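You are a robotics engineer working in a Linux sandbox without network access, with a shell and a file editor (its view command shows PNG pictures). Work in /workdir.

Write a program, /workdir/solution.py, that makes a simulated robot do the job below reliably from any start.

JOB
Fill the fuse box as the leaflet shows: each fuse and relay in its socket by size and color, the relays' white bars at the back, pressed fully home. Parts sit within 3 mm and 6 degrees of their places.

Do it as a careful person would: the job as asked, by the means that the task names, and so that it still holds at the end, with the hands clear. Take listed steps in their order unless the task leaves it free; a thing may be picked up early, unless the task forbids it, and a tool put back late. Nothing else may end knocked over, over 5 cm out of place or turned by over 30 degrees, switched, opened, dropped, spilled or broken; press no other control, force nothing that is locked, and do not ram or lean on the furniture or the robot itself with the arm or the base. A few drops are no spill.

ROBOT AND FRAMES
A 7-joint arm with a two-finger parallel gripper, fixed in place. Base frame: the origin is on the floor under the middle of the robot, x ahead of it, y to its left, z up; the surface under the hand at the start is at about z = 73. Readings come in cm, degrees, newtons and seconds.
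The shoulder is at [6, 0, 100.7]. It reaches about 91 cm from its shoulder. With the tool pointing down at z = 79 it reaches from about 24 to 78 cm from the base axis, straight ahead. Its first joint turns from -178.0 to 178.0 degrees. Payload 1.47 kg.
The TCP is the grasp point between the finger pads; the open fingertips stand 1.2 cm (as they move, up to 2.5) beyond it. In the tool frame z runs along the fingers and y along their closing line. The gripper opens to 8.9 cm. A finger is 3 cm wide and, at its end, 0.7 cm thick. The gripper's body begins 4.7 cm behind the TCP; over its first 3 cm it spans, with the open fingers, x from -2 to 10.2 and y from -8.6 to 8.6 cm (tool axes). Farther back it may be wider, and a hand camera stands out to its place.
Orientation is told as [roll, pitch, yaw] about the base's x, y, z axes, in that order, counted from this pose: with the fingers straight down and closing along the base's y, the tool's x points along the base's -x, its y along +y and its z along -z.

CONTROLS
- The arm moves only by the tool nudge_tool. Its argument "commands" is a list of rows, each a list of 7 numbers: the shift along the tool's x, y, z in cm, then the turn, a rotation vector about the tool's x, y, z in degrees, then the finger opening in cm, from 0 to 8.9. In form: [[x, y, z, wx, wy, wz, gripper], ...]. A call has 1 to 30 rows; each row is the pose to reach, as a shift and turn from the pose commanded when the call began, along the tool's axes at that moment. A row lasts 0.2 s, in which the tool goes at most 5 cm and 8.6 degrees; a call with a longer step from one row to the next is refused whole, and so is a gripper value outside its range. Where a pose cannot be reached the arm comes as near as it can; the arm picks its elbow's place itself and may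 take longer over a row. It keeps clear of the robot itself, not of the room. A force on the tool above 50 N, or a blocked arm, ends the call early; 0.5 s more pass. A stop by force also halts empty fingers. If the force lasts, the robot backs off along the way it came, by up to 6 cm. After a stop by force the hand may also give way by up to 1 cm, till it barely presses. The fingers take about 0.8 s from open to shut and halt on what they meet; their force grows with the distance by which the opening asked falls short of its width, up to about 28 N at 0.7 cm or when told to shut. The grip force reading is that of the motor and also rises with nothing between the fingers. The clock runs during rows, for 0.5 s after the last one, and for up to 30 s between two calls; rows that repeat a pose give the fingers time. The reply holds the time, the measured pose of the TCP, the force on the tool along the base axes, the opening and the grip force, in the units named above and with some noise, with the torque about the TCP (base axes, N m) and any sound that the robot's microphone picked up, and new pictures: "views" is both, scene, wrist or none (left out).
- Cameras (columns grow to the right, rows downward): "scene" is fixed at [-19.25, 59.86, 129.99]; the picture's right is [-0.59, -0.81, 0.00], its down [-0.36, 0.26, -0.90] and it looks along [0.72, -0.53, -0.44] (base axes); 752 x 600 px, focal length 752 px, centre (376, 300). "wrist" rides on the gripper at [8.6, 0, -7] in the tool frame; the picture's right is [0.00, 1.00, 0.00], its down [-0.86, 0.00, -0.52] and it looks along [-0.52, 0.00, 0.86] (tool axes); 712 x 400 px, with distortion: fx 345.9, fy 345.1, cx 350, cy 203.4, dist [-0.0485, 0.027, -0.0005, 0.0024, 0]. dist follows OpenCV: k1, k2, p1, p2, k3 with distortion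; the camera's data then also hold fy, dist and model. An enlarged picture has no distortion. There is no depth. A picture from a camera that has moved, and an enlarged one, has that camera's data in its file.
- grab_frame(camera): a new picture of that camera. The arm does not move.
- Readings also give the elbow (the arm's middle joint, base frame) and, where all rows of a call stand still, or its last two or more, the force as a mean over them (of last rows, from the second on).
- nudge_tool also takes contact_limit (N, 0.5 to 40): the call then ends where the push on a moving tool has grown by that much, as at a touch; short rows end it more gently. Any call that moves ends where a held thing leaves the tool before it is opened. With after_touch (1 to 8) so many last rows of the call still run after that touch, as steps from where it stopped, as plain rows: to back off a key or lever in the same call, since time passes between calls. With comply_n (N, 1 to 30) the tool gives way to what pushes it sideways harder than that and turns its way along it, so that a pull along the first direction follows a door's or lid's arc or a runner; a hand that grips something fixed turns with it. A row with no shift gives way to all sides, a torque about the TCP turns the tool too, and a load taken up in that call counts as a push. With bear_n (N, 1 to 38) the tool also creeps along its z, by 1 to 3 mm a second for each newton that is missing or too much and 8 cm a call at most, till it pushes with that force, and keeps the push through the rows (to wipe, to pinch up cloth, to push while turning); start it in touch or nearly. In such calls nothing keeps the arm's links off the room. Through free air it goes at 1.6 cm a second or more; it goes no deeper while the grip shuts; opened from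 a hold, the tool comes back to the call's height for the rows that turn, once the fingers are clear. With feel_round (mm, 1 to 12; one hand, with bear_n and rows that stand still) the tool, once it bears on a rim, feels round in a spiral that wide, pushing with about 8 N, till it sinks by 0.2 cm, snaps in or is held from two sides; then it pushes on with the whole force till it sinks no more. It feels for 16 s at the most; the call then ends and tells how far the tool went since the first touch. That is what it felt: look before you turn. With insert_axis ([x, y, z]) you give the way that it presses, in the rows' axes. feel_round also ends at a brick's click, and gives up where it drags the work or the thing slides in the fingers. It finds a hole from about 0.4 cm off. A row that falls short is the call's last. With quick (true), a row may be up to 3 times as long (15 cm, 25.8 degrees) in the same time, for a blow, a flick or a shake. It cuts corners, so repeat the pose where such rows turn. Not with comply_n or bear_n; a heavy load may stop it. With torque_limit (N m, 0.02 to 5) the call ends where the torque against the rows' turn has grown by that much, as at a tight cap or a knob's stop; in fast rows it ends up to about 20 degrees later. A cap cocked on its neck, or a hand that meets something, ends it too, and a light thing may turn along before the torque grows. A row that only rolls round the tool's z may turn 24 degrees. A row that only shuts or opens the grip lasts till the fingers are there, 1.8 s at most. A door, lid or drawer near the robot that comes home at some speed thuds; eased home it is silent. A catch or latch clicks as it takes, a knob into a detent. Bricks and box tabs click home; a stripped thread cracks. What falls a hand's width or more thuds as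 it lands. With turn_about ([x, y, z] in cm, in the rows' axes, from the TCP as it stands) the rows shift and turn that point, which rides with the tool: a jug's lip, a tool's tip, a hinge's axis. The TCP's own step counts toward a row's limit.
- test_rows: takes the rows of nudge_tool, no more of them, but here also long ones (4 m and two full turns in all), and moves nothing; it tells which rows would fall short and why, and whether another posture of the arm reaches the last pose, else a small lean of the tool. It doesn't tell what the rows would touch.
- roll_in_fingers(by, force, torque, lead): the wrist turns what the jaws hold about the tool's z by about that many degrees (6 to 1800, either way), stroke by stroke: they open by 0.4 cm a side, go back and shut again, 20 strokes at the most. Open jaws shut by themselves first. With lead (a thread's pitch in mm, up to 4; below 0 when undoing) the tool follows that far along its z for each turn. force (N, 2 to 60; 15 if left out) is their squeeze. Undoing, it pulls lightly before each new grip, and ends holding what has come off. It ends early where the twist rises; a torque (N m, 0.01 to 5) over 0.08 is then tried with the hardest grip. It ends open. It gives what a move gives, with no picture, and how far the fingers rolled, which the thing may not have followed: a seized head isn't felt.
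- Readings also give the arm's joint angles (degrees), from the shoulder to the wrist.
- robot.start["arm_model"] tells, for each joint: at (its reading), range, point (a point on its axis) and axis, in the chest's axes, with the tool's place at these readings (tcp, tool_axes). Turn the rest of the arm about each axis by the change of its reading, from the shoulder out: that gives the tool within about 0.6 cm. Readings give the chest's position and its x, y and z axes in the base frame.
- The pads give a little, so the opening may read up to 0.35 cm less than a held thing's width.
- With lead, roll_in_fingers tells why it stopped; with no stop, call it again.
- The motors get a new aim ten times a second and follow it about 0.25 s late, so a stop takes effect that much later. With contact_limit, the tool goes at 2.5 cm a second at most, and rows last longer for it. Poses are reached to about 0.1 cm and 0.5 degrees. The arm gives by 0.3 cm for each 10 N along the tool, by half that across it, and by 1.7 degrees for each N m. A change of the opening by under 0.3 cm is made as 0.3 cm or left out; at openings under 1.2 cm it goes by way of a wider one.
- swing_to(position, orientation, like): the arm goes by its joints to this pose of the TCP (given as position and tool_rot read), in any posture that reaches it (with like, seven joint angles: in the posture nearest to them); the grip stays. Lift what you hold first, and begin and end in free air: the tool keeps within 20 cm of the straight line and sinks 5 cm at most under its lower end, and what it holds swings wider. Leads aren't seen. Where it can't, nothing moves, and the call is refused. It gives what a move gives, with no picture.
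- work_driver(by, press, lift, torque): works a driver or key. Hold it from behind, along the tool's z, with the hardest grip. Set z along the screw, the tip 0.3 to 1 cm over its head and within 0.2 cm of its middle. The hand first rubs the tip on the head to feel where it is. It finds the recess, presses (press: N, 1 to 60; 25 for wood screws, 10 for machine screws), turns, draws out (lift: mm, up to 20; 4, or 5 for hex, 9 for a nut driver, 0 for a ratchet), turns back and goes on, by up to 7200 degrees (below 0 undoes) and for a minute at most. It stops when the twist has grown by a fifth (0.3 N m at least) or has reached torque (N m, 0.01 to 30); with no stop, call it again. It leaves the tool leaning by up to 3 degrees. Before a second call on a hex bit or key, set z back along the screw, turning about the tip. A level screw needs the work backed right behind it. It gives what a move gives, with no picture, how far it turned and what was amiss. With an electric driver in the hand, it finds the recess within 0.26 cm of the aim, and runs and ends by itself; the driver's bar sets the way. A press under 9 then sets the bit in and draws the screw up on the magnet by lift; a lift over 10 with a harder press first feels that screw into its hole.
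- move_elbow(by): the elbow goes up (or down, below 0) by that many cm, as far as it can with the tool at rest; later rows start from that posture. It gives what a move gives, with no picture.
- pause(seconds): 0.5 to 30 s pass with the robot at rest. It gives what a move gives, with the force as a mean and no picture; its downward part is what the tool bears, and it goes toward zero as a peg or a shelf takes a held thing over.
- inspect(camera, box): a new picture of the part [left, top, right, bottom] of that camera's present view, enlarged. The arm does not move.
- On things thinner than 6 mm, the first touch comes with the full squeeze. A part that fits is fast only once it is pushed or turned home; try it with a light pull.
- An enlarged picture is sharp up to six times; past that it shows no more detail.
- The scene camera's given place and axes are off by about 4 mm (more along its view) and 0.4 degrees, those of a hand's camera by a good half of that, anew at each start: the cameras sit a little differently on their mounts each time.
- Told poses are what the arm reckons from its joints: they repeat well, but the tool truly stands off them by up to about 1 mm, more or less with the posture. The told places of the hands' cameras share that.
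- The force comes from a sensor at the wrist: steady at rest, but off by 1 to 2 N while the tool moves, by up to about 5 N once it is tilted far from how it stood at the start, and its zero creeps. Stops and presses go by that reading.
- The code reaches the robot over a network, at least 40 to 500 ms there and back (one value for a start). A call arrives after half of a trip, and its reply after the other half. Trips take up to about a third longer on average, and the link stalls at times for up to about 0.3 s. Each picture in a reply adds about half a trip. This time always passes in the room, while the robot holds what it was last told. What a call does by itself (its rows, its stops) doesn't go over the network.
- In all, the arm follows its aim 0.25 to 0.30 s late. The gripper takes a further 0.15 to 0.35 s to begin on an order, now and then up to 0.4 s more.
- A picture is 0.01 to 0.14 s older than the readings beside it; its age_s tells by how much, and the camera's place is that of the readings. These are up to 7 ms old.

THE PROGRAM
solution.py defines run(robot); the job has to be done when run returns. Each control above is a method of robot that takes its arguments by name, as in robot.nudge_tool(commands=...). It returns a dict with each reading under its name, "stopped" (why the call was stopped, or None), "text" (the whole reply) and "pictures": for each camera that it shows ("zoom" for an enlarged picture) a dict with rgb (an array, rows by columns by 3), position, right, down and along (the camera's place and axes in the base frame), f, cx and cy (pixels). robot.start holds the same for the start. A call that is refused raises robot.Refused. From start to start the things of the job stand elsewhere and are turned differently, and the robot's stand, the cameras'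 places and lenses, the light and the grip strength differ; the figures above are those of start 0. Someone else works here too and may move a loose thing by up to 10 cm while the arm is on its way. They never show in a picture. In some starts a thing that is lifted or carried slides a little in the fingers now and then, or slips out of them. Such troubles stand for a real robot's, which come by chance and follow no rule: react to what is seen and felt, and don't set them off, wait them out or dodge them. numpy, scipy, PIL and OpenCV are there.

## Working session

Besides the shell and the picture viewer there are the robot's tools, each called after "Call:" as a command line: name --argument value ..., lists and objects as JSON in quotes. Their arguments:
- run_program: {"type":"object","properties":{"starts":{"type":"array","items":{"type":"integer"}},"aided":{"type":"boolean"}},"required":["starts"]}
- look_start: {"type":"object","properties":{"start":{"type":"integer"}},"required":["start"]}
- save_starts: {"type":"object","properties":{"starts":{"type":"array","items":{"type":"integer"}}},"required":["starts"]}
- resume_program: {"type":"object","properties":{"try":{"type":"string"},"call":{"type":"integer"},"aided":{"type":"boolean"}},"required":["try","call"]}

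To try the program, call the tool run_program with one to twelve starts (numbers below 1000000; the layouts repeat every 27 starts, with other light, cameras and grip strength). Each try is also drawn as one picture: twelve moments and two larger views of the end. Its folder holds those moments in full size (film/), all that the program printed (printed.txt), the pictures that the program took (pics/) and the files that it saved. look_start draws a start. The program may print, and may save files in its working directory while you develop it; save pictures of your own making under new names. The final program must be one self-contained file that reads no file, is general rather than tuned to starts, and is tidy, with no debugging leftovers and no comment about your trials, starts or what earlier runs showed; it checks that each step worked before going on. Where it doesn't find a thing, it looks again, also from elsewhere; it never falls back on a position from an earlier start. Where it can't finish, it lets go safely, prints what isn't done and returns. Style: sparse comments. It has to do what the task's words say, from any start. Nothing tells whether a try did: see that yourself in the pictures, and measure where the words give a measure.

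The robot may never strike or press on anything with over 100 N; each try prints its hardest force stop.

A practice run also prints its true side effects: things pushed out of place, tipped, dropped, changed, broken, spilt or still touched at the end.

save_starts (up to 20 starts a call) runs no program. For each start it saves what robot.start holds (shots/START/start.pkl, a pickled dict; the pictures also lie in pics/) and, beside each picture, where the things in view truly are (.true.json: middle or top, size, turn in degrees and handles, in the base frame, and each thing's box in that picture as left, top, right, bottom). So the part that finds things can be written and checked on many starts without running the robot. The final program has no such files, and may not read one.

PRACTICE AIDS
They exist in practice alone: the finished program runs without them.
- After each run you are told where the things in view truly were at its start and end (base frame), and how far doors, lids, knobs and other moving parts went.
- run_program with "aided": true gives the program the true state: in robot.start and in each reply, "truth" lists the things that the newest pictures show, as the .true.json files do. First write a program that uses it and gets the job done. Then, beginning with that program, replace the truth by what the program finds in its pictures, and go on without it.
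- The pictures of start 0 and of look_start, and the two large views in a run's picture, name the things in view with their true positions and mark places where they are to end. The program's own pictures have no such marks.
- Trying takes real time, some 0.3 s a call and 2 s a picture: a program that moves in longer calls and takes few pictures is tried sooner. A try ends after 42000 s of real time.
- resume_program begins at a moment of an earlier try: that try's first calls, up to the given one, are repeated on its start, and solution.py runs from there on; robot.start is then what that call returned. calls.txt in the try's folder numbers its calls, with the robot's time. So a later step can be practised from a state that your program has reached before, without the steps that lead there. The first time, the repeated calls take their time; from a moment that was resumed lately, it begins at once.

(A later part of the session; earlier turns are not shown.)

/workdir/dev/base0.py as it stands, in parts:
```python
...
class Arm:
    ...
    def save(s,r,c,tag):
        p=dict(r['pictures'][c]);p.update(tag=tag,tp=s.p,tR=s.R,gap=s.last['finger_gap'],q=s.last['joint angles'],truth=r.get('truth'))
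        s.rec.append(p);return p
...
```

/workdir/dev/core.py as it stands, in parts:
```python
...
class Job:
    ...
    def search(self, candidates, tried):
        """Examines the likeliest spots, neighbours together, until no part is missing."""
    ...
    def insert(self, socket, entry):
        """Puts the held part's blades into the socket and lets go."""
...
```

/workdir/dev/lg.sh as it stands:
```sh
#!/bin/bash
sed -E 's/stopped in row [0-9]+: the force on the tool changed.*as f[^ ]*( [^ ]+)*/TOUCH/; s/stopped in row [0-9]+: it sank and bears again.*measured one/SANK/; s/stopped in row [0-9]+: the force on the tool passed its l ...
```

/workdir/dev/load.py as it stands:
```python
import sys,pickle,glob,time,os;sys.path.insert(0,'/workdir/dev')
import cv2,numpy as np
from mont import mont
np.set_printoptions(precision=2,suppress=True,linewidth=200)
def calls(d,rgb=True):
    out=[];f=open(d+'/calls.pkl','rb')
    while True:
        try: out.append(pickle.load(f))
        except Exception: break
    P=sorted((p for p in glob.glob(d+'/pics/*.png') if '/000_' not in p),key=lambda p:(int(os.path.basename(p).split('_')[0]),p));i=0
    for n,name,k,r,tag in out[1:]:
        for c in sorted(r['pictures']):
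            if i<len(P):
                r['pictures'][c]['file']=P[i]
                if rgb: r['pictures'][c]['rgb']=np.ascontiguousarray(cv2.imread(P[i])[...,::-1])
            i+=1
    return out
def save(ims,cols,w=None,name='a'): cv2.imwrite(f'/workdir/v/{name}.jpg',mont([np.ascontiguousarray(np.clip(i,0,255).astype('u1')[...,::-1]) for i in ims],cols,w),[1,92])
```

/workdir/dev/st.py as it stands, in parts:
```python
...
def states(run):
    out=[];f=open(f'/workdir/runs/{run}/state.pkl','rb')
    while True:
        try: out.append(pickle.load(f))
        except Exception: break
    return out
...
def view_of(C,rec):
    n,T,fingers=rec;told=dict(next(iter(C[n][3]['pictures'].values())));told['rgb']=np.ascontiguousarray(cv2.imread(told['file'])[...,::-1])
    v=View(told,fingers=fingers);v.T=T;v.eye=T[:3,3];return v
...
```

```bash
cd /workdir; dev/lg.sh 031_start180 170 > /tmp/l180; n=$(grep -n "SOCKET small relay 2" /tmp/l180 | head -1 | cut -d: -f1); sed -n "$n,+85p" /tmp/l180 | grep -v -e settle -e ^leaflet; echo ...; tail -32 /tmp/l180 | grep -v -e settle -e ^leaflet -e check; grep -n "SOCKET small relay 2" /tmp/l180 | tail -1
```

```text
SOCKET small relay 2 (black) call 505 time (991, 204, 286)
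 pick 505 black small relay [60.53 28.28 76.2 ] cost 2.5 width 2.3 open 3.5 skew 0 lean 1 -> 0
 hover [ 0.01 0.01 -0.02] 0.1 0.97 10.9
 gap 2.32 [-0.1 0.3 1.5]
 load 4.7
 pry 516 [60.53 28.28 76.2 ] 2.3 -1
 stroke [1.4 0.22 1.08] [-0.3 0.9 5.8] [-0.07, -1.26, -0.08] 2.81 None
 load 4.2
 stroke [1.2 0.13 0.61] [-5.5 -0.6 6.6] [-0.14, -1.16, -0.06] 2.92 None
 load 4.7
 stroke [1.13 0.26 1.03] [-6.9 -0.6 8.2] [-0.12, -1.25, -0.19] 2.81 None
 load -1.1
TROUBLE 540 the part was wedged in its tray 
 SUPPRESSED Trouble('the part slipped out of the fingers') 
 survey 593 13 11 18 [array([ 67.62, -32.99]), array([66.13, 23.76])]
 seen [59.75 25.57 75.6 ] 3 None cartridge fuse [60.58 25.66 74.72] [ 0.05 -0.09 0.99] 0.4 12
 seen [59.75 25.57 75.6 ] 3 None cartridge fuse [60.13 25.51 74.44] [1. 0.05 0.06] 0.58 15 0.43 0.32 0.47
 seen [58.5 21.82 75.6 ] 2 black small relay [58.32 21.66 77.03] [ 0. -0.21 0.98] 0.89 25
 seen [68.76 31.07 75.6 ] 3 blue maxi fuse [68.6 31.2 75.49] [ 0.05 1. -0.03] 0.92 47
 seen [82.76 30.81 73.8 ] 3 black small relay [82.5 30.96 73.78] [ 0. -1. 0.] 0.93 46
 seen [66.5 28.32 75.6 ] 3 green cartridge fuse [66.65 28.6 75.76] [ 0.05 -1. -0.03] 0.84 34
SOCKET small relay 2 (black) call 649 time (1279, 272, 286)
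 pick 649 black small relay [58.32 21.66 77.03] cost 2.7 width 2.3 open 3.5 skew 0 lean 12 -> 0
 hover [-0.02 -0.04 -0. ] 0.4 0.94 11.5
 gap 2.28 [-0.1 -0.3 0.6]
 load 4.7
TROUBLE 660 the part is caught 
 survey 712 13 12 16 [array([ 67.54, -33.07]), array([66.2 , 23.65])]
 seen [58.5 21.32 73.8 ] 3 black small relay [58.36 21.68 77.06] [ 0. -0.22 0.98] 0.91 32
 seen [66.51 28.57 75.6 ] 3 green cartridge fuse [67.03 28.73 75.44] [-0.03 1. -0.01] 0.62 33
 seen [66.51 28.57 75.6 ] 3 green cartridge fuse [66.75 28.63 75.8 ] [-0.06 1. -0.03] 0.94 34
 seen [82.76 30.81 73.8 ] 3 black small relay [82.5 30.96 73.77] [ 0. -1. 0.] 0.93 46
SOCKET small relay 2 (black) call 753 time (1427, 308, 286)
 pick 753 black small relay [58.36 21.68 77.06] cost 2.7 width 2.3 open 3.5 skew 0 lean 13 -> 0
 hover [-0.04 -0.04 -0.01] 0.1 0.94 11.7
 gap 2.28 [-0.5 -0.4 1. ]
 load 4.1
TROUBLE 765 the part is caught 
 survey 814 13 12 21 [array([ 67.61, -32.98]), array([66.18, 23.74])]
 seen [58.75 21.07 75.6 ] 3 black small relay [58.34 21.66 77.08] [ 0.01 -0.21 0.98] 0.91 36
 seen [66.5 28.32 75.6 ] 3 green cartridge fuse [66.76 28.59 75.83] [ 0.05 -1. -0.03] 0.94 35
 seen [83.26 30.56 73.8 ] 3 black small relay [82.49 30.94 73.78] [ 0. -1. 0.] 0.93 46
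SOCKET small relay 2 (black) call 842 time (1548, 335, 286)
 pick 842 black small relay [58.34 21.66 77.08] cost 2.7 width 2.3 open 3.5 skew 0 lean 12 -> 0
 hover [-0.03 -0.03 -0.01] 0.4 0.93 11.7
 gap 2.28 [-0.3 0. 0.8]
 load 3.8
TROUBLE 853 the part is caught 
 survey 904 13 12 17 [array([ 67.64, -33. ]), array([66.24, 23.66])]
 seen [66.5 28.32 75.6 ] 3 green cartridge fuse [66.99 28.74 75.44] [-0.03 1. -0.02] 0.62 33
 seen [66.5 28.32 75.6 ] 3 green cartridge fuse [66.74 28.62 75.81] [ 0.05 -1. -0.03] 0.95 34
 seen [58.5 20.82 73.8 ] 3 black small relay [58.3 21.72 77.08] [ 0.01 -0.22 0.98] 0.92 32
 seen [83.51 30.31 73.8 ] 3 black small relay [82.5 30.95 73.77] [ 0. -1. 0.] 0.93 46
SOCKET small relay 2 (black) call 944 time (1678, 364, 286)
 pick 944 black small relay [58.3 21.72 77.08] cost 2.7 width 2.3 open 3.5 skew 0 lean 12 -> 0
 hover [-0.03 -0.03 -0.02] 0.3 0.94 11.5
 gap 2.28 [0.2 0.3 1.6]
 load 4.6
TROUBLE 955 the part is caught 
 survey 1006 13 12 17 [array([ 67.61, -33. ]), array([66.21, 23.76])]
 seen [58. 21.07 73.8 ] 3 black small relay [58.38 21.75 77.08] [ 0.01 -0.21 0.98] 0.92 33
 seen [66.51 28.57 75.6 ] 3 green cartridge fuse [67.02 28.81 75.44] [-0.02 1. -0.02] 0.6 33
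 seen [66.51 28.57 75.6 ] 3 green cartridge fuse [66.76 28.71 75.8 ] [-0.06 1. -0.03] 0.94 34 0.66 0.67 0.94
 seen [82.76 30.56 73.8 ] 3 black small relay [82.49 30.95 73.78] [ 0. -1. 0.] 0.93 46
SOCKET small relay 2 (black) call 1045 time (1828, 401, 286)
 pick 1045 black small relay [58.38 21.75 77.08] cost 2.7 width 2.3 open 3.5 skew 0 lean 12 -> 0
 hover [-0.04 -0.03 -0.02] 0.1 0.94 11.6
 gap 2.28 [-0.2 -0.2 1.4]
 load 4.0
TROUBLE 1057 the part is caught 
 survey 1108 13 12 15 [array([ 67.64, -32.98]), array([66.23, 23.88])]
 seen [66.5 28.32 75.6 ] 3 green cartridge fuse [67.1 28.85 75.45] [-0.03 1. -0.02] 0.61 33
 seen [66.5 28.32 75.6 ] 3 green cartridge fuse [66.85 28.74 75.81] [-0.05 1. -0.03] 0.94 34
...
 hover [-0.03 -0.03 -0.02] 0.2 0.94 11.5
 gap 2.28 [ 0. -1.7 -1.4]
 load -0.1
TROUBLE 3951 the part slipped out of the fingers 
 survey 4001 0 0 3 [array([ 67.61, -33. ]), array([66.15, 24.15])]
 seen [58.25 21.57 73.8 ] 3 black small relay [58.4 22.01 77.15] [ 0.01 -0.19 0.98] 0.93 35
END 4029 (6361, 1619, 290)
 survey 4080 0 0 4 [array([ 67.64, -32.92]), array([66.18, 24.3 ])]
 seen [58.5 21.07 73.8 ] 3 black small relay [58.4 22.01 77.17] [ 0. -0.19 0.98] 0.92 32
END leaflet [89.55 -9.4 ] -3.5 first [89.98 -9.43] -4.6 trays [array([ 67.64, -32.92]), array([66.18, 24.3 ])] first [array([68.66, 28.57]), array([ 67.61, -32.99])]
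896:SOCKET small relay 2 (black) call 3939 time (6243, 1589, 290)
```

```bash
cd /workdir/dev; cat > u2.py <<'E'
from st import *
run=sys.argv[1];C=calls('/workdir/runs/'+run,False)
ims=[]
for rng in sys.argv[2:]:
    a,b=map(int,rng.split('-'))
    for n,name,k,r,tag in C[a:b+1]:
        for p in r.get('pictures',{}).values():
            im=np.ascontiguousarray(cv2.imread(p['file'])[...,::-1]);cv2.putText(im,str(n),(4,30),0,1.2,(255,0,0),2);ims.append(im)
print(len(ims));save(ims[:16],4 if len(ims)>9 else 3,450 if len(ims)>9 else 600)
E
python u2.py 031_start180 505-510 570-580 594-622; python - <<'E'
import sys;sys.path.insert(0,'/workdir/dev')
from st import *
C=calls('/workdir/runs/031_start180',False)
for n,name,k,r,tag in C[510:545]:
    kk={a:b for a,b in k.items() if a not in('commands','like','position','orientation')}
    print(n,name,np.round(k['commands'][-1],1) if 'commands' in k else '',r.get('position'),r.get('tool_rot'),r.get('wrist_force'),r.get('finger_gap'),r.get('heard') or '')
print([t for t in C[0][3]['truth']][:1])
E
```

```text
15
510 nudge_tool [-0.   0.   3.5 -0.1 -0.1  0.1  3.5] [60.51, 28.24, 79.1] [0.3, -0.4, 90.0] [0.0, 0.0, 1.0] 3.48 
511 nudge_tool [0. 0. 0. 0. 0. 0. 0.] [60.52, 28.24, 79.13] [0.3, -0.4, 89.5] [-0.1, 0.3, 1.5] 2.32 
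512 nudge_tool [-0.  -0.  -1.6 -0.  -0.  -0.   0. ] [60.51, 28.35, 80.76] [0.3, -0.5, 89.5] [-0.5, 0.2, -3.7] 2.32 
513 pause  [60.51, 28.33, 80.74] [0.3, -0.5, 89.5] [-0.7, 0.3, -3.5] 2.32 
514 nudge_tool [ 0.1 -0.   1.6  0.   0.1  0.   0. ] [60.56, 28.24, 79.22] [0.3, -0.5, 89.5] [-0.7, 0.1, -2.0] 2.32 
515 nudge_tool [0.  0.  0.  0.  0.  0.  2.9] [60.55, 28.24, 79.18] [0.3, -0.5, 89.5] [-0.2, 0.1, 0.9] 2.88 
516 nudge_tool [-0.   0.  -3.5 -0.   0.  -0.   2.9] [60.6, 28.2, 82.67] [0.3, -0.5, 89.5] [-0.5, 0.2, 0.9] 2.88 
517 swing_to  [60.56, 28.29, 81.82] [0.0, 0.1, 90.0] [-0.3, 0.0, 0.8] 2.88 
518 pause  [60.56, 28.29, 81.84] [-0.1, 0.1, 90.0] [-0.4, -0.1, 1.0] 2.88 
519 nudge_tool [0.  0.  0.  0.  0.  0.  3.3] [60.56, 28.3, 81.84] [-0.1, 0.1, 90.0] [-0.7, 0.0, 1.0] 3.28 
520 nudge_tool [ 0.   0.   4.5 -0.1 -0.1  0.1  3.3] [60.51, 28.29, 77.31] [0.0, 0.1, 90.0] [-0.3, 0.1, 1.2] 3.28 
521 nudge_tool [0. 0. 0. 0. 0. 0. 0.] [60.53, 28.3, 77.33] [-0.1, 0.1, 89.5] [0.2, 0.1, 1.3] 2.32 
522 nudge_tool [  0.   0.   0. -20.   0.   0.   0.] [61.93, 28.5, 78.42] [17.5, -0.2, 89.8] [-0.3, 0.9, 5.8] 2.81 
523 nudge_tool [ 0.   0.   0.  17.5  0.   0.   0. ] [60.73, 28.26, 77.98] [2.5, -0.3, 89.8] [1.6, 0.3, -0.4] 2.36 
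524 nudge_tool [-0.   0.  -1.6 -0.   0.  -0.   0. ] [60.79, 28.24, 79.58] [2.6, -0.1, 89.6] [-0.2, 0.0, -3.2] 2.28 
525 pause  [60.77, 28.27, 79.55] [2.6, -0.1, 89.7] [-0.1, 0.0, -3.6] 2.28 
526 nudge_tool [ 0.  -0.   1.6  0.1 -0.2 -0.1  0. ] [60.8, 28.34, 78.21] [1.5, -0.2, 89.6] [-1.1, -0.3, 1.0] 2.28 
527 nudge_tool [0.  0.  0.  0.  0.  0.  2.9] [60.72, 28.33, 78.22] [1.0, 0.1, 89.6] [-0.1, 0.2, 0.9] 2.88 
528 nudge_tool [ 0.   0.2  0.9  1.  -0.1 -0.3  2.9] [60.6, 28.29, 77.34] [1.2, -0.5, 90.1] [-0.9, 0.1, 4.2] 2.88 
529 nudge_tool [0. 0. 0. 0. 0. 0. 0.] [60.68, 28.26, 77.38] [1.2, -0.4, 90.1] [1.4, 0.9, 3.4] 2.32 
530 nudge_tool [  0.   0.   0. -20.   0.   0.   0.] [61.73, 28.41, 77.95] [19.4, -0.2, 90.0] [-5.5, -0.6, 6.6] 2.92 
531 nudge_tool [ 0.   0.   0.  19.4  0.   0.   0. ] [60.82, 28.2, 77.89] [1.9, -0.5, 90.0] [3.0, 0.6, 2.2] 2.32 
532 nudge_tool [-0.   0.  -1.6 -0.  -0.   0.   0. ] [60.64, 28.25, 79.37] [2.3, -0.5, 90.1] [-0.3, 0.2, -3.7] 2.28 
533 pause  [60.69, 28.21, 79.34] [2.3, -0.5, 90.0] [-0.4, 0.2, -3.5] 2.28 
534 nudge_tool [ 0.  -0.2  1.4  0.4 -0.  -0.   0. ] [60.85, 28.27, 78.04] [0.9, -0.6, 90.0] [-1.0, 0.7, -0.5] 2.28 
535 nudge_tool [0.  0.  0.  0.  0.  0.  2.9] [60.85, 28.28, 77.95] [1.6, -0.3, 90.0] [-0.2, 0.2, 1.0] 2.88 
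536 nudge_tool [0.  0.3 0.6 1.6 0.3 0.1 2.9] [60.56, 28.25, 77.3] [0.0, -0.3, 90.0] [-0.3, 0.2, 1.2] 2.88 
537 nudge_tool [0. 0. 0. 0. 0. 0. 0.] [60.64, 28.22, 77.36] [-0.1, -0.3, 90.0] [2.1, 0.2, 1.4] 2.28 
538 nudge_tool [  0.   0.   0. -20.   0.   0.   0.] [61.66, 28.54, 78.37] [17.9, -0.1, 89.9] [-6.9, -0.6, 8.2] 2.81 
539 nudge_tool [ 0.   0.   0.  17.9  0.   0.   0. ] [60.74, 28.23, 77.89] [2.0, -0.1, 89.8] [0.7, 0.9, -0.9] 2.32 
540 nudge_tool [-0.  -0.  -1.6 -0.  -0.   0.   0. ] [60.86, 28.26, 79.77] [2.1, -0.1, 89.8] [-3.0, -0.3, 2.1] 2.32 
541 nudge_tool [-0.   0.  -3.5 -0.   0.  -0.   0. ] [60.92, 28.17, 82.98] [2.7, 0.0, 89.7] [-0.4, -0.1, -3.2] 2.28 
542 swing_to  [57.59, 13.78, 82.49] [1.7, -1.0, 79.0] [-0.4, -0.1, 0.4] 0.0 
543 nudge_tool [-0.1  0.  -5.  -0.  -0.  -0.   0. ] [57.73, 13.97, 87.37] [1.7, -0.9, 79.1] [-0.2, 0.2, 0.8] 0.0 
544 swing_to  [68.39, 1.94, 91.16] [-20.9, 11.2, 91.5] [-0.3, 0.4, 1.7] 0.0 
[{'name': 'black large relay', 'centre': [62.1, -42.0, 75.5], 'size': [2.8, 2.8, 3.7], 'yaw': -179.0, 'tilt': 0, 'foot_top_z': [73.7, 77.4]}]
```

View /workdir/v/a.jpg

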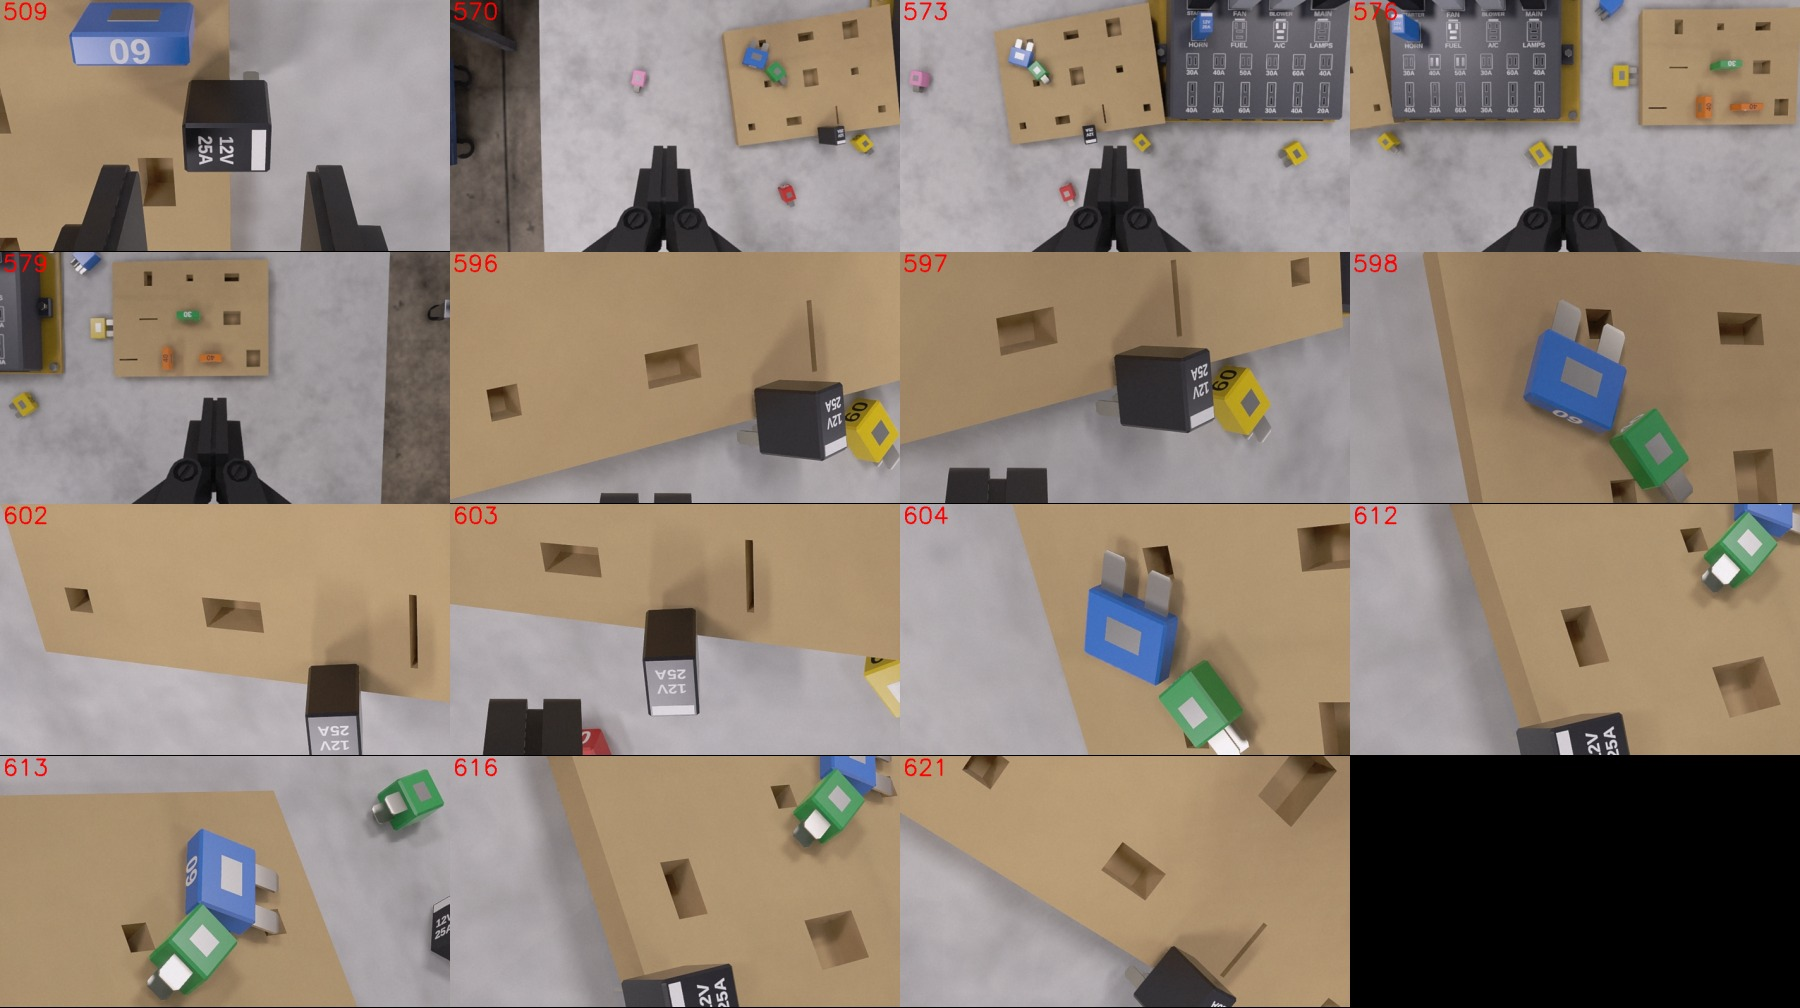

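```bash
cd /workdir; for s in 168 176 186; do echo == $s; dev/lg.sh 031_start$s 150 | grep -v -e settle -e ^leaflet | grep -B4 -e TROUBLE | grep -v -e SOCKET -e '^--'; done; grep -c "by line" runs/031_*/log.txt; grep -h CLOSE runs/031_*/log.txt | head -20; cat dev/stuck1.py | head -30
```

```text
== 168
 pick 420 blue small relay [ 77.96 -19. 73.8 ] cost 3.4 width 2.3 open 3.5 skew 0 lean 10 -> 10
 hover [-0.01 0.01 0.01] 0.1 0.92 15.1
 gap 0.0 [ 0.3 -0.8 -0.2]
TROUBLE 430 the fingers did not close on the part 
 press 614 [0.12 0.12 0.48] [-2.6 -0.9 21.4] None
 press 615 [ 0.05 0.07 -0.03] [-3.9 -1.1 31.4] snap None
 pick 616 blue small relay [ 85.18 -19.5 73.82] cost 7.9 width 2.3 open 3.5 skew 0 lean 50 -> 50
TROUBLE 619 the way is not clear 
 survey 685 13 13 21 [array([58.52, 33.5 ]), array([ 58.38, -23.45])]
 seen [ 84.99 -19.67 73.82] 3 blue small relay [ 85.17 -19.5 73.82] [ 0.01 -1. -0.01] 0.91 45
 pick 702 blue small relay [ 85.17 -19.5 73.82] cost 8.7 width 2.3 open 4.2 skew -15 lean 34 -> 35
TROUBLE 702 no clear way leads there 
 seen [52.73 -9.96 73.82] 3 yellow maxi fuse [52.69 -8.67 73.97] [ 0. -1. 0.] 0.91 45
 seen [ 84.99 -19.67 73.82] 3 blue small relay [ 85.17 -19.49 73.82] [ 0.01 -1. -0.01] 0.9 45
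 pick 781 blue small relay [ 85.17 -19.49 73.82] cost 9.1 width 2.3 open 4.2 skew -15 lean 35 -> 35
TROUBLE 781 no clear way leads there 
 pick 1170 yellow cartridge fuse [54.83 17.71 74.18] cost 10.7 width 3.1 open 3.9 skew 30 lean 0 -> 0
 hover [-0.01 -0.01 0. ] 0.7 0.93 11.4
 gap 2.69 [ 0.6 -0.8 0.6]
TROUBLE 1178 the fingers did not close on the part 
 pick 1336 yellow cartridge fuse [55.18 17.6 74.19] cost 10.5 width 1.7 open 3.7 skew -45 lean 0 -> 0
 hover [ 0.04 -0.01 -0.01] 0.2 0.89 7.4
 gap 0.0 [-3.7 1.8 0.5]
TROUBLE 1344 the fingers did not close on the part 
 pick 1841 yellow maxi fuse [ 60.19 -10.87 73.48] cost 8.6 width 3.4 open 5.2 skew 15 lean 0 -> 0
 hover [ 0.03 -0.03 -0.01] 0.1 0.95 15.2
 gap 2.34 [ 0.2 -1. 0.6]
TROUBLE 1850 the fingers did not close on the part 
== 176
 seen [ 65.32 -24.21 73.99] 3 yellow maxi fuse [ 65.25 -24.22 73.9 ] [ 0.31 0.95 -0. ] 0.9 46
 pick 894 yellow maxi fuse [ 65.25 -24.22 73.9 ] cost 5.6 width 3.4 open 4.6 skew 0 lean 18 -> 0
 hover [-0.01 0.01 0.04] 0.8 0.91 16.9
 gap 2.2 [-0.6 -2.4 2.2]
TROUBLE 906 the fingers did not close on the part 
 pick 974 yellow maxi fuse [ 64.02 -24.53 73.81] cost 9.6 width 3.4 open 5.2 skew 15 lean 14 -> 4
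 hover [-0.02 -0.01 0.02] 0.4 0.91 16.7
 gap 2.28 [ 0.5 -2.7 1.3]
TROUBLE 982 the fingers did not close on the part 
 hover [-0.03 -0.01 -0.01] 0.4 0.95 15.6
 gap 2.88 [-1.2 -2.5 -1.3]
 load 0.0
 held [-0.03 -0.01 -0.04] [-0.36 -0.5 0.06] 0.94 12.5 
TROUBLE 1202 the part slipped out of the fingers 
 pick 1327 yellow maxi fuse [44.97 -8.97 73.48] cost 8.0 width 2.9 open 4.1 skew 0 lean 61 -> 30
 hover [ 0.04 0.01 -0.06] 0.8 0.93 16.5
 gap 2.88 [-1.2 -2.5 -1. ]
 load 0.1
TROUBLE 1345 the part slipped out of the fingers 
== 186
 stroke [-0. 0.87 0.83] [-0.2 -1.2 3.8] [1.02, -0.04, 0.09] 3.08 None
 load 3.9
 stroke [0.1 1.04 0.64] [-0.7 -2.1 -0.4] [0.38, -0.07, -0.04] 2.92 None
 load 3.8
TROUBLE 1046 the part could not be levered out of its tray 
runs/031_start163/log.txt:0
runs/031_start168/log.txt:0
runs/031_start170/log.txt:2
runs/031_start173/log.txt:0
runs/031_start176/log.txt:0
runs/031_start180/log.txt:0
runs/031_start184/log.txt:0
runs/031_start186/log.txt:0

import base64, zlib
def _work3(self):
    restore(self, _pk.loads(zlib.decompress(base64.b64decode(b'eJztnWlYE9cax9kCgl5ZbEGtNFosRStUrJTVngFk0QBRAooLQiCJYQnEsCiCggKiNmLFqBVcAKnUhU3ZFOVERIpFFtG6F0GxFlwGFFncuAOK97ZByNzwPPfL+X3gYWbevOefc35z5gsPE6O0qyBRrh8D2gOhdlAYjx9h5OUbLGAb8cICQ/2YAgEzQiQc4yVg+wYHhYQKwnxDRTtFQkp/pUioEsR6V7JTRJOLF9nK+4gSRK4iA5o8TYmmtEnEVRRSWKERfHbfhxQ4ZqItm99dVxTKW4lcXFzm9xL0/6DJhYp8ttjGhFVpWHb34mCZHrZjjRMHyr1n+pXdIaW6C7D358FA3cB1q6xHCs+ulHw4HqC3HxycyM/T+96Fgf3z+t9pAyIiBleBS+n7PlyVv38bdSJfpoaiD6cHB4w1f5R7CTM+jPfiLgtOoblhru/Ow4G6get7gHazxerqj+brP8BcpcrnKTIYKqLXF3YPdjzBYU/lxh27p+V9mMJOWvFp6wnO2PvzYKBu4PpDfpJ+10FL8cciVvj0KJ06IV3EofJ9bImPPFu84q6Y/tElHpdzItFur5XE+P9LPrZEQOfYdcTRGKFCmPF/axo1mKY2seuGHgSBQCAQCAQCgUAg/v/0/pMYKT6kLvGpIXk9WI9ocj2GaygvQ7vBvrRs/RpHuF/3CPd7O8L9BplA2fqJR9SXwRYEyNSvTaIfVaZ+kgtM8h77B5J3iIpM/SSFUZSpXy8SEMjUDwmIBCQFEhAJSAokIBKQFEhAqkz9kIBIQFIgAZGApEACIgFJgQREApICCUiVqR8SEAlICiQgEpAUSEAkICmQgEhAUiABqTL1QwIiAUmBBEQCkgIJiAQkBRIQCUgKJCBVpn5IQCSgjP2oMvWTFFo2ASWFlk1ASaFlE3DE/yJaop+MAsaMsIBiJKBM/ZCASEBSIAGRgKRAAiIBSYEERAKSAgmIBCQFEhAJSAokIFWmfkhAJCApkIBIQFIgAZGApEACIgFJgQSkytQPCYgEJAUSEAlICiQgEpAUSEAkICmQgFSZ+iEBkYCkkBRQNmEkBZRtgSUFlG1BBvmXsGCE+8l0hwz2P3CjR7ifLKvysX4foJLrN8j6IhAIBAKBQCAQCAQCgUAgEAgEAoFAkGfwN80rvnuPO2f2f97jztUY5C3utmM6nurb1lVOsZ0YNtl28F7K8f3vrJ8582xFstmLYoCL09pbvLKgdsCk80l19eB43IQFV91LoYXKT6MWCsqhuv1y7I1BVf875mnyniID4VhfpiBU4MdayZ7MCQthiyTHUKIpbeofJSbT74RzrwkOz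Tmm5xV+94Xr2H+kxIBLMP3a2Gl3hI7Yq2NyDvnEsbe447j9TTYIti8d9coEB7drGdj5/TZYy6wrnCY1T+gSZc9+1osD6tkcSn2OH9Rxq3x0yM8VG3o22/pTCxUFbJYoQcS1HSpp4uM5mixLb5D/9VcLr/fiUGn0ZR2dmWtAdrD1GPpJOlby5nxGG5Gg12lq2HVfb7Dop6UnPU75A26GscNn31pjRfVK4jeX/WFmbtSSudPWgNFid/s6oj5uPG/uvFwpkyrx/YICiKhCVR5zjd/w0xs8iin/nAjbsblxCu1PDjj0Ke86K4EJa6nLEzweOWFqE7V+NMI5sEve41hf3eUS/DdVc29QqfG7gJFlji0dF00ti2TC7q3xLjvtvEG9sqV2FxE6i86iOOVJG9onMIzdF3p0IFNASCFgBzIjhoztkPnyzVlimKLit47RX/pCg0Qj5Xljo+FmanwKpYiOdXB2LjFJ8wVG1hoxp4k6e/oS3biGaJB/PW+b3G4rLObsqUkdL9eDq9Yr6fT2aDg90HVOHFGn0sTQvCV17JUCdsSwWsjJ+5XlMQWwDFhfaSVmMOWqWemFrUaAwYt1E2MLsRXZ8bHNxNDWUdFmjj4CKJoQPGO8EQv+YKL2sHm2NWbD3edsNZMFbj2+4XZaxxDMr4gU9RD1mfz43S3SakEhorKDhs3KGFVuXMFPBHcPhwt93uJwg7Eae0/nVnjjXFfx0ydO2Hh+R5YyMXba20KLAkYicC/LvgNSVgFD5YBOl4ZvMeOy7TlPq/lwDv3khrk6P0Cn6mN3viPqVcu5zWeypcyqHMEODAxe3e9DCI8ZGCiFDxvDXZKPjMYBa7zqlrV5PsCpxrW2W7kW6upnqTmHO2AvLJ8sWqBSCzgWPRWfvoiHqsZF8YZEffGqwvviObMxTskm+GqOOUxLMJffSCzS1pO3evnBm6D34cgd3QJpJ9knkOkbMOwkv+iMCzE5eg/86HWT8dVZf/j54lxj7bct8N7WPY631y7Akk1GO7x+0wJXNub5BCwVgFmtT/c6Hr0HtZIiq0vsZmKHm2nTCvPDQeeM1Iq7xOQu05i2WFimCBOWHRPzpNzRuIFESs+hUnrO7uH4H2HCWTq5a9mU+1D37hd62SUtwD99/bySdQxM9UtxnqnO98CXQf05lzg/99HEVj/KfWA8VeWGupM5ZsfNfPiSmEmOzc/ttaOXAXzMTzZG+GI43V83LHavlCnXESnDh0qZJTrQca64FYTlinn1JyNhTVX9tozkJlD9LNPiN10G1nAudez95Ca4ujTcsDA2CC6e8EmVmKhvMpFPKA3CsG9qU6b+spYHFZt5UeeItJNMGA+/exUJ5700vRkv5boPn7JTlxdkG/s7mPLQ3SZ5lxc4Aqa4LdR7CmNnbQbcBwsxgwCPVOIYHO+ltUz5jQ09cl7VzCDqPb9Srvb1mC12Mu9KtOOtgGnb7XM6iJTPnutYJs3iQL51Q3nBKilTLiNSug2V8kyztr3mtWwwobxpk1o7DqMofuUe3QLYGCjyWeXijLGuv2jVbcdB5QL6+dar2SB2mkWHc6Q30LA0twi/ZSI2UvGy5LsvhzSbikeioBDYWbPF9gHh5yn/i8yNJ6RMGTpcSqbaX1zv+XlQvjXbXesJDsJbPyvynLQeJDw2U3DfOR9L/1NNdcYTHHYWaTQkOuTBX4q16lkr1sDtl6auWZk0SxwYsu16lkM4vBYduro3JxrWxGwxTSdS9nTJT/9Uyu10+JTJB9qVDt7OgQUx+hepbThYm3pafgFwhOt5S4836jpjh/mjTkxsw2Euza1lBVHnGpFx5Tu+L2A0dH8/84CluOENuKSo7As277LrrVJ1BrO9D8T3bfo9k5s1YQ6Je3zIlJsax7V44TjQ2mcszHXKBdtPVbVTHeng1s9Z5xO587G4bbnaz51y4YwW0yR7ou4UJck6yTEUzI4ySKvzMhNn/+pj3nRvLszu/iX9wrpQeEszxa1vxe9pPrPZI+2jSTlYwAxa2ff4Hzps/sEdBZzwHLDvpse6DcTU8bQem3alLQfxDS8pIbR52MZeg7w4Yqrpl23VuERdpUdb/BJ7ORgBx7tttbcWhyVMLNmv8glMPzZZX3ffcmCi1VL1mgi7XTvENK9IyiktHG7bnOIRc/RaCB+6V+elvExthYIbzH+JS5tAXYVmjdVhe+yttoK639RVsAuo775DnDdf7n7rQWoreO3ntrDZzE5cKLAvukPc4vQ3lQdszy4AegvH/BXluxpePVxfMC2ZxIY0ZErnfG+4S9cHujD+bL7dg8O5Z3Zfxi8eAtS/Js05nOCKyXd8vuzgxlD4o+M3CouqDgG54nE3L/TgIMouQtn8qoO49V68qJFI6WJIyf4mzhucTzXSc78RCv0qDSfpS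5uSNdy26b6Xey39/lP4vD7jiWPjBlgWmjQfz68DhdQkD70jrlhG25J8vKAOdpYL6stqIsGiSwG3U4n6pVSrJ0cTrMWmAYZ0IRYJ5t43/jWaSJt35tdHhdob4Zef7wefhJDYNod8nMe1UuiRl2pABmfDy9c9X4OcXWZ1ruo42H/0C5ML6m7YmSWln9kSx7f1a2+0u/Hh+CYWk3WpBlpfnjB6X5GVeC3DPi7OMRhcNJvoiBM+6vhHVeOTGBDbNS8zStrHuWuCiO1J/Gb0b3yHmU0='))))
    for socket in SOCKETS:
        if socket.colour == 'orange':
            self.failed = []
            for _ in range(4):
                if socket not in self.scene.filled: self.attempt(self.fill, socket)
Job.work = _work3
```

```bash
cd /workdir/dev; cat > fs.py <<'E'
from st import *
import re
for d in sorted(glob.glob(f'/workdir/runs/{sys.argv[1]}*')):
    C=calls(d,False)
    for n,name,k,r,tag in C:
        s=r.get('stopped') or ''
        m=re.search(r'limit at (\d+) N',s)
        if m or 'block' in s: print(os.path.basename(d),n,name,{a:b for a,b in k.items() if a not in('commands','like','orientation','insert_axis')},r['position'],m and m.group(1),'' if m else s[:80])
E
python fs.py 031
```

```text
031_start163 665 nudge_tool {'bear_n': 30, 'comply_n': 3} [66.61, 8.01, 82.25] 50 
031_start163 731 nudge_tool {'bear_n': 30, 'comply_n': 3} [66.58, -2.44, 82.26] 50 
031_start168 1674 nudge_tool {'bear_n': 30, 'comply_n': 3} [53.51, 13.53, 81.87] 50 
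031_start170 1121 nudge_tool {'bear_n': 30, 'comply_n': 3} [65.79, 7.85, 82.24] 50 
031_start170 1155 nudge_tool {'bear_n': 38, 'comply_n': 3} [65.75, 2.61, 82.23] 68 
031_start170 1197 nudge_tool {'bear_n': 30, 'comply_n': 3} [65.83, -2.58, 82.22] 50 
031_start170 1236 nudge_tool {'bear_n': 30, 'comply_n': 3} [65.74, -7.74, 82.25] 50 
031_start170 1488 nudge_tool {'bear_n': 22, 'comply_n': 3} [57.64, 8.53, 81.72] 50 
031_start173 352 nudge_tool {'bear_n': 30, 'comply_n': 3} [70.67, -2.7, 82.27] 50 
031_start173 673 nudge_tool {'bear_n': 30, 'comply_n': 3} [66.44, -2.49, 82.25] 50 
031_start173 1009 nudge_tool {'bear_n': 30, 'comply_n': 3} [62.89, 1.75, 81.75] 50 
031_start176 302 nudge_tool {'bear_n': 30, 'comply_n': 3} [75.82, -7.45, 82.24] 50 
031_start176 727 nudge_tool {'bear_n': 22, 'comply_n': 3} [67.62, -8.2, 81.73] 50 
031_start176 1187 nudge_tool {'bear_n': 22, 'comply_n': 3} [63.42, -11.7, 81.85] 50 
031_start180 416 nudge_tool {'bear_n': 30, 'comply_n': 3} [75.7, -7.69, 82.26] 50 
031_start180 504 nudge_tool {'bear_n': 30, 'comply_n': 3} [71.41, 7.85, 82.24] 50 
031_start184 430 nudge_tool {'bear_n': 30, 'comply_n': 3} [70.8, -7.69, 82.24] 50 
031_start184 995 nudge_tool {'bear_n': 30, 'comply_n': 3} [58.46, 5.16, 81.83] 50 
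031_start186 719 nudge_tool {'bear_n': 30, 'comply_n': 3} [66.42, -7.84, 82.24] 50 
```

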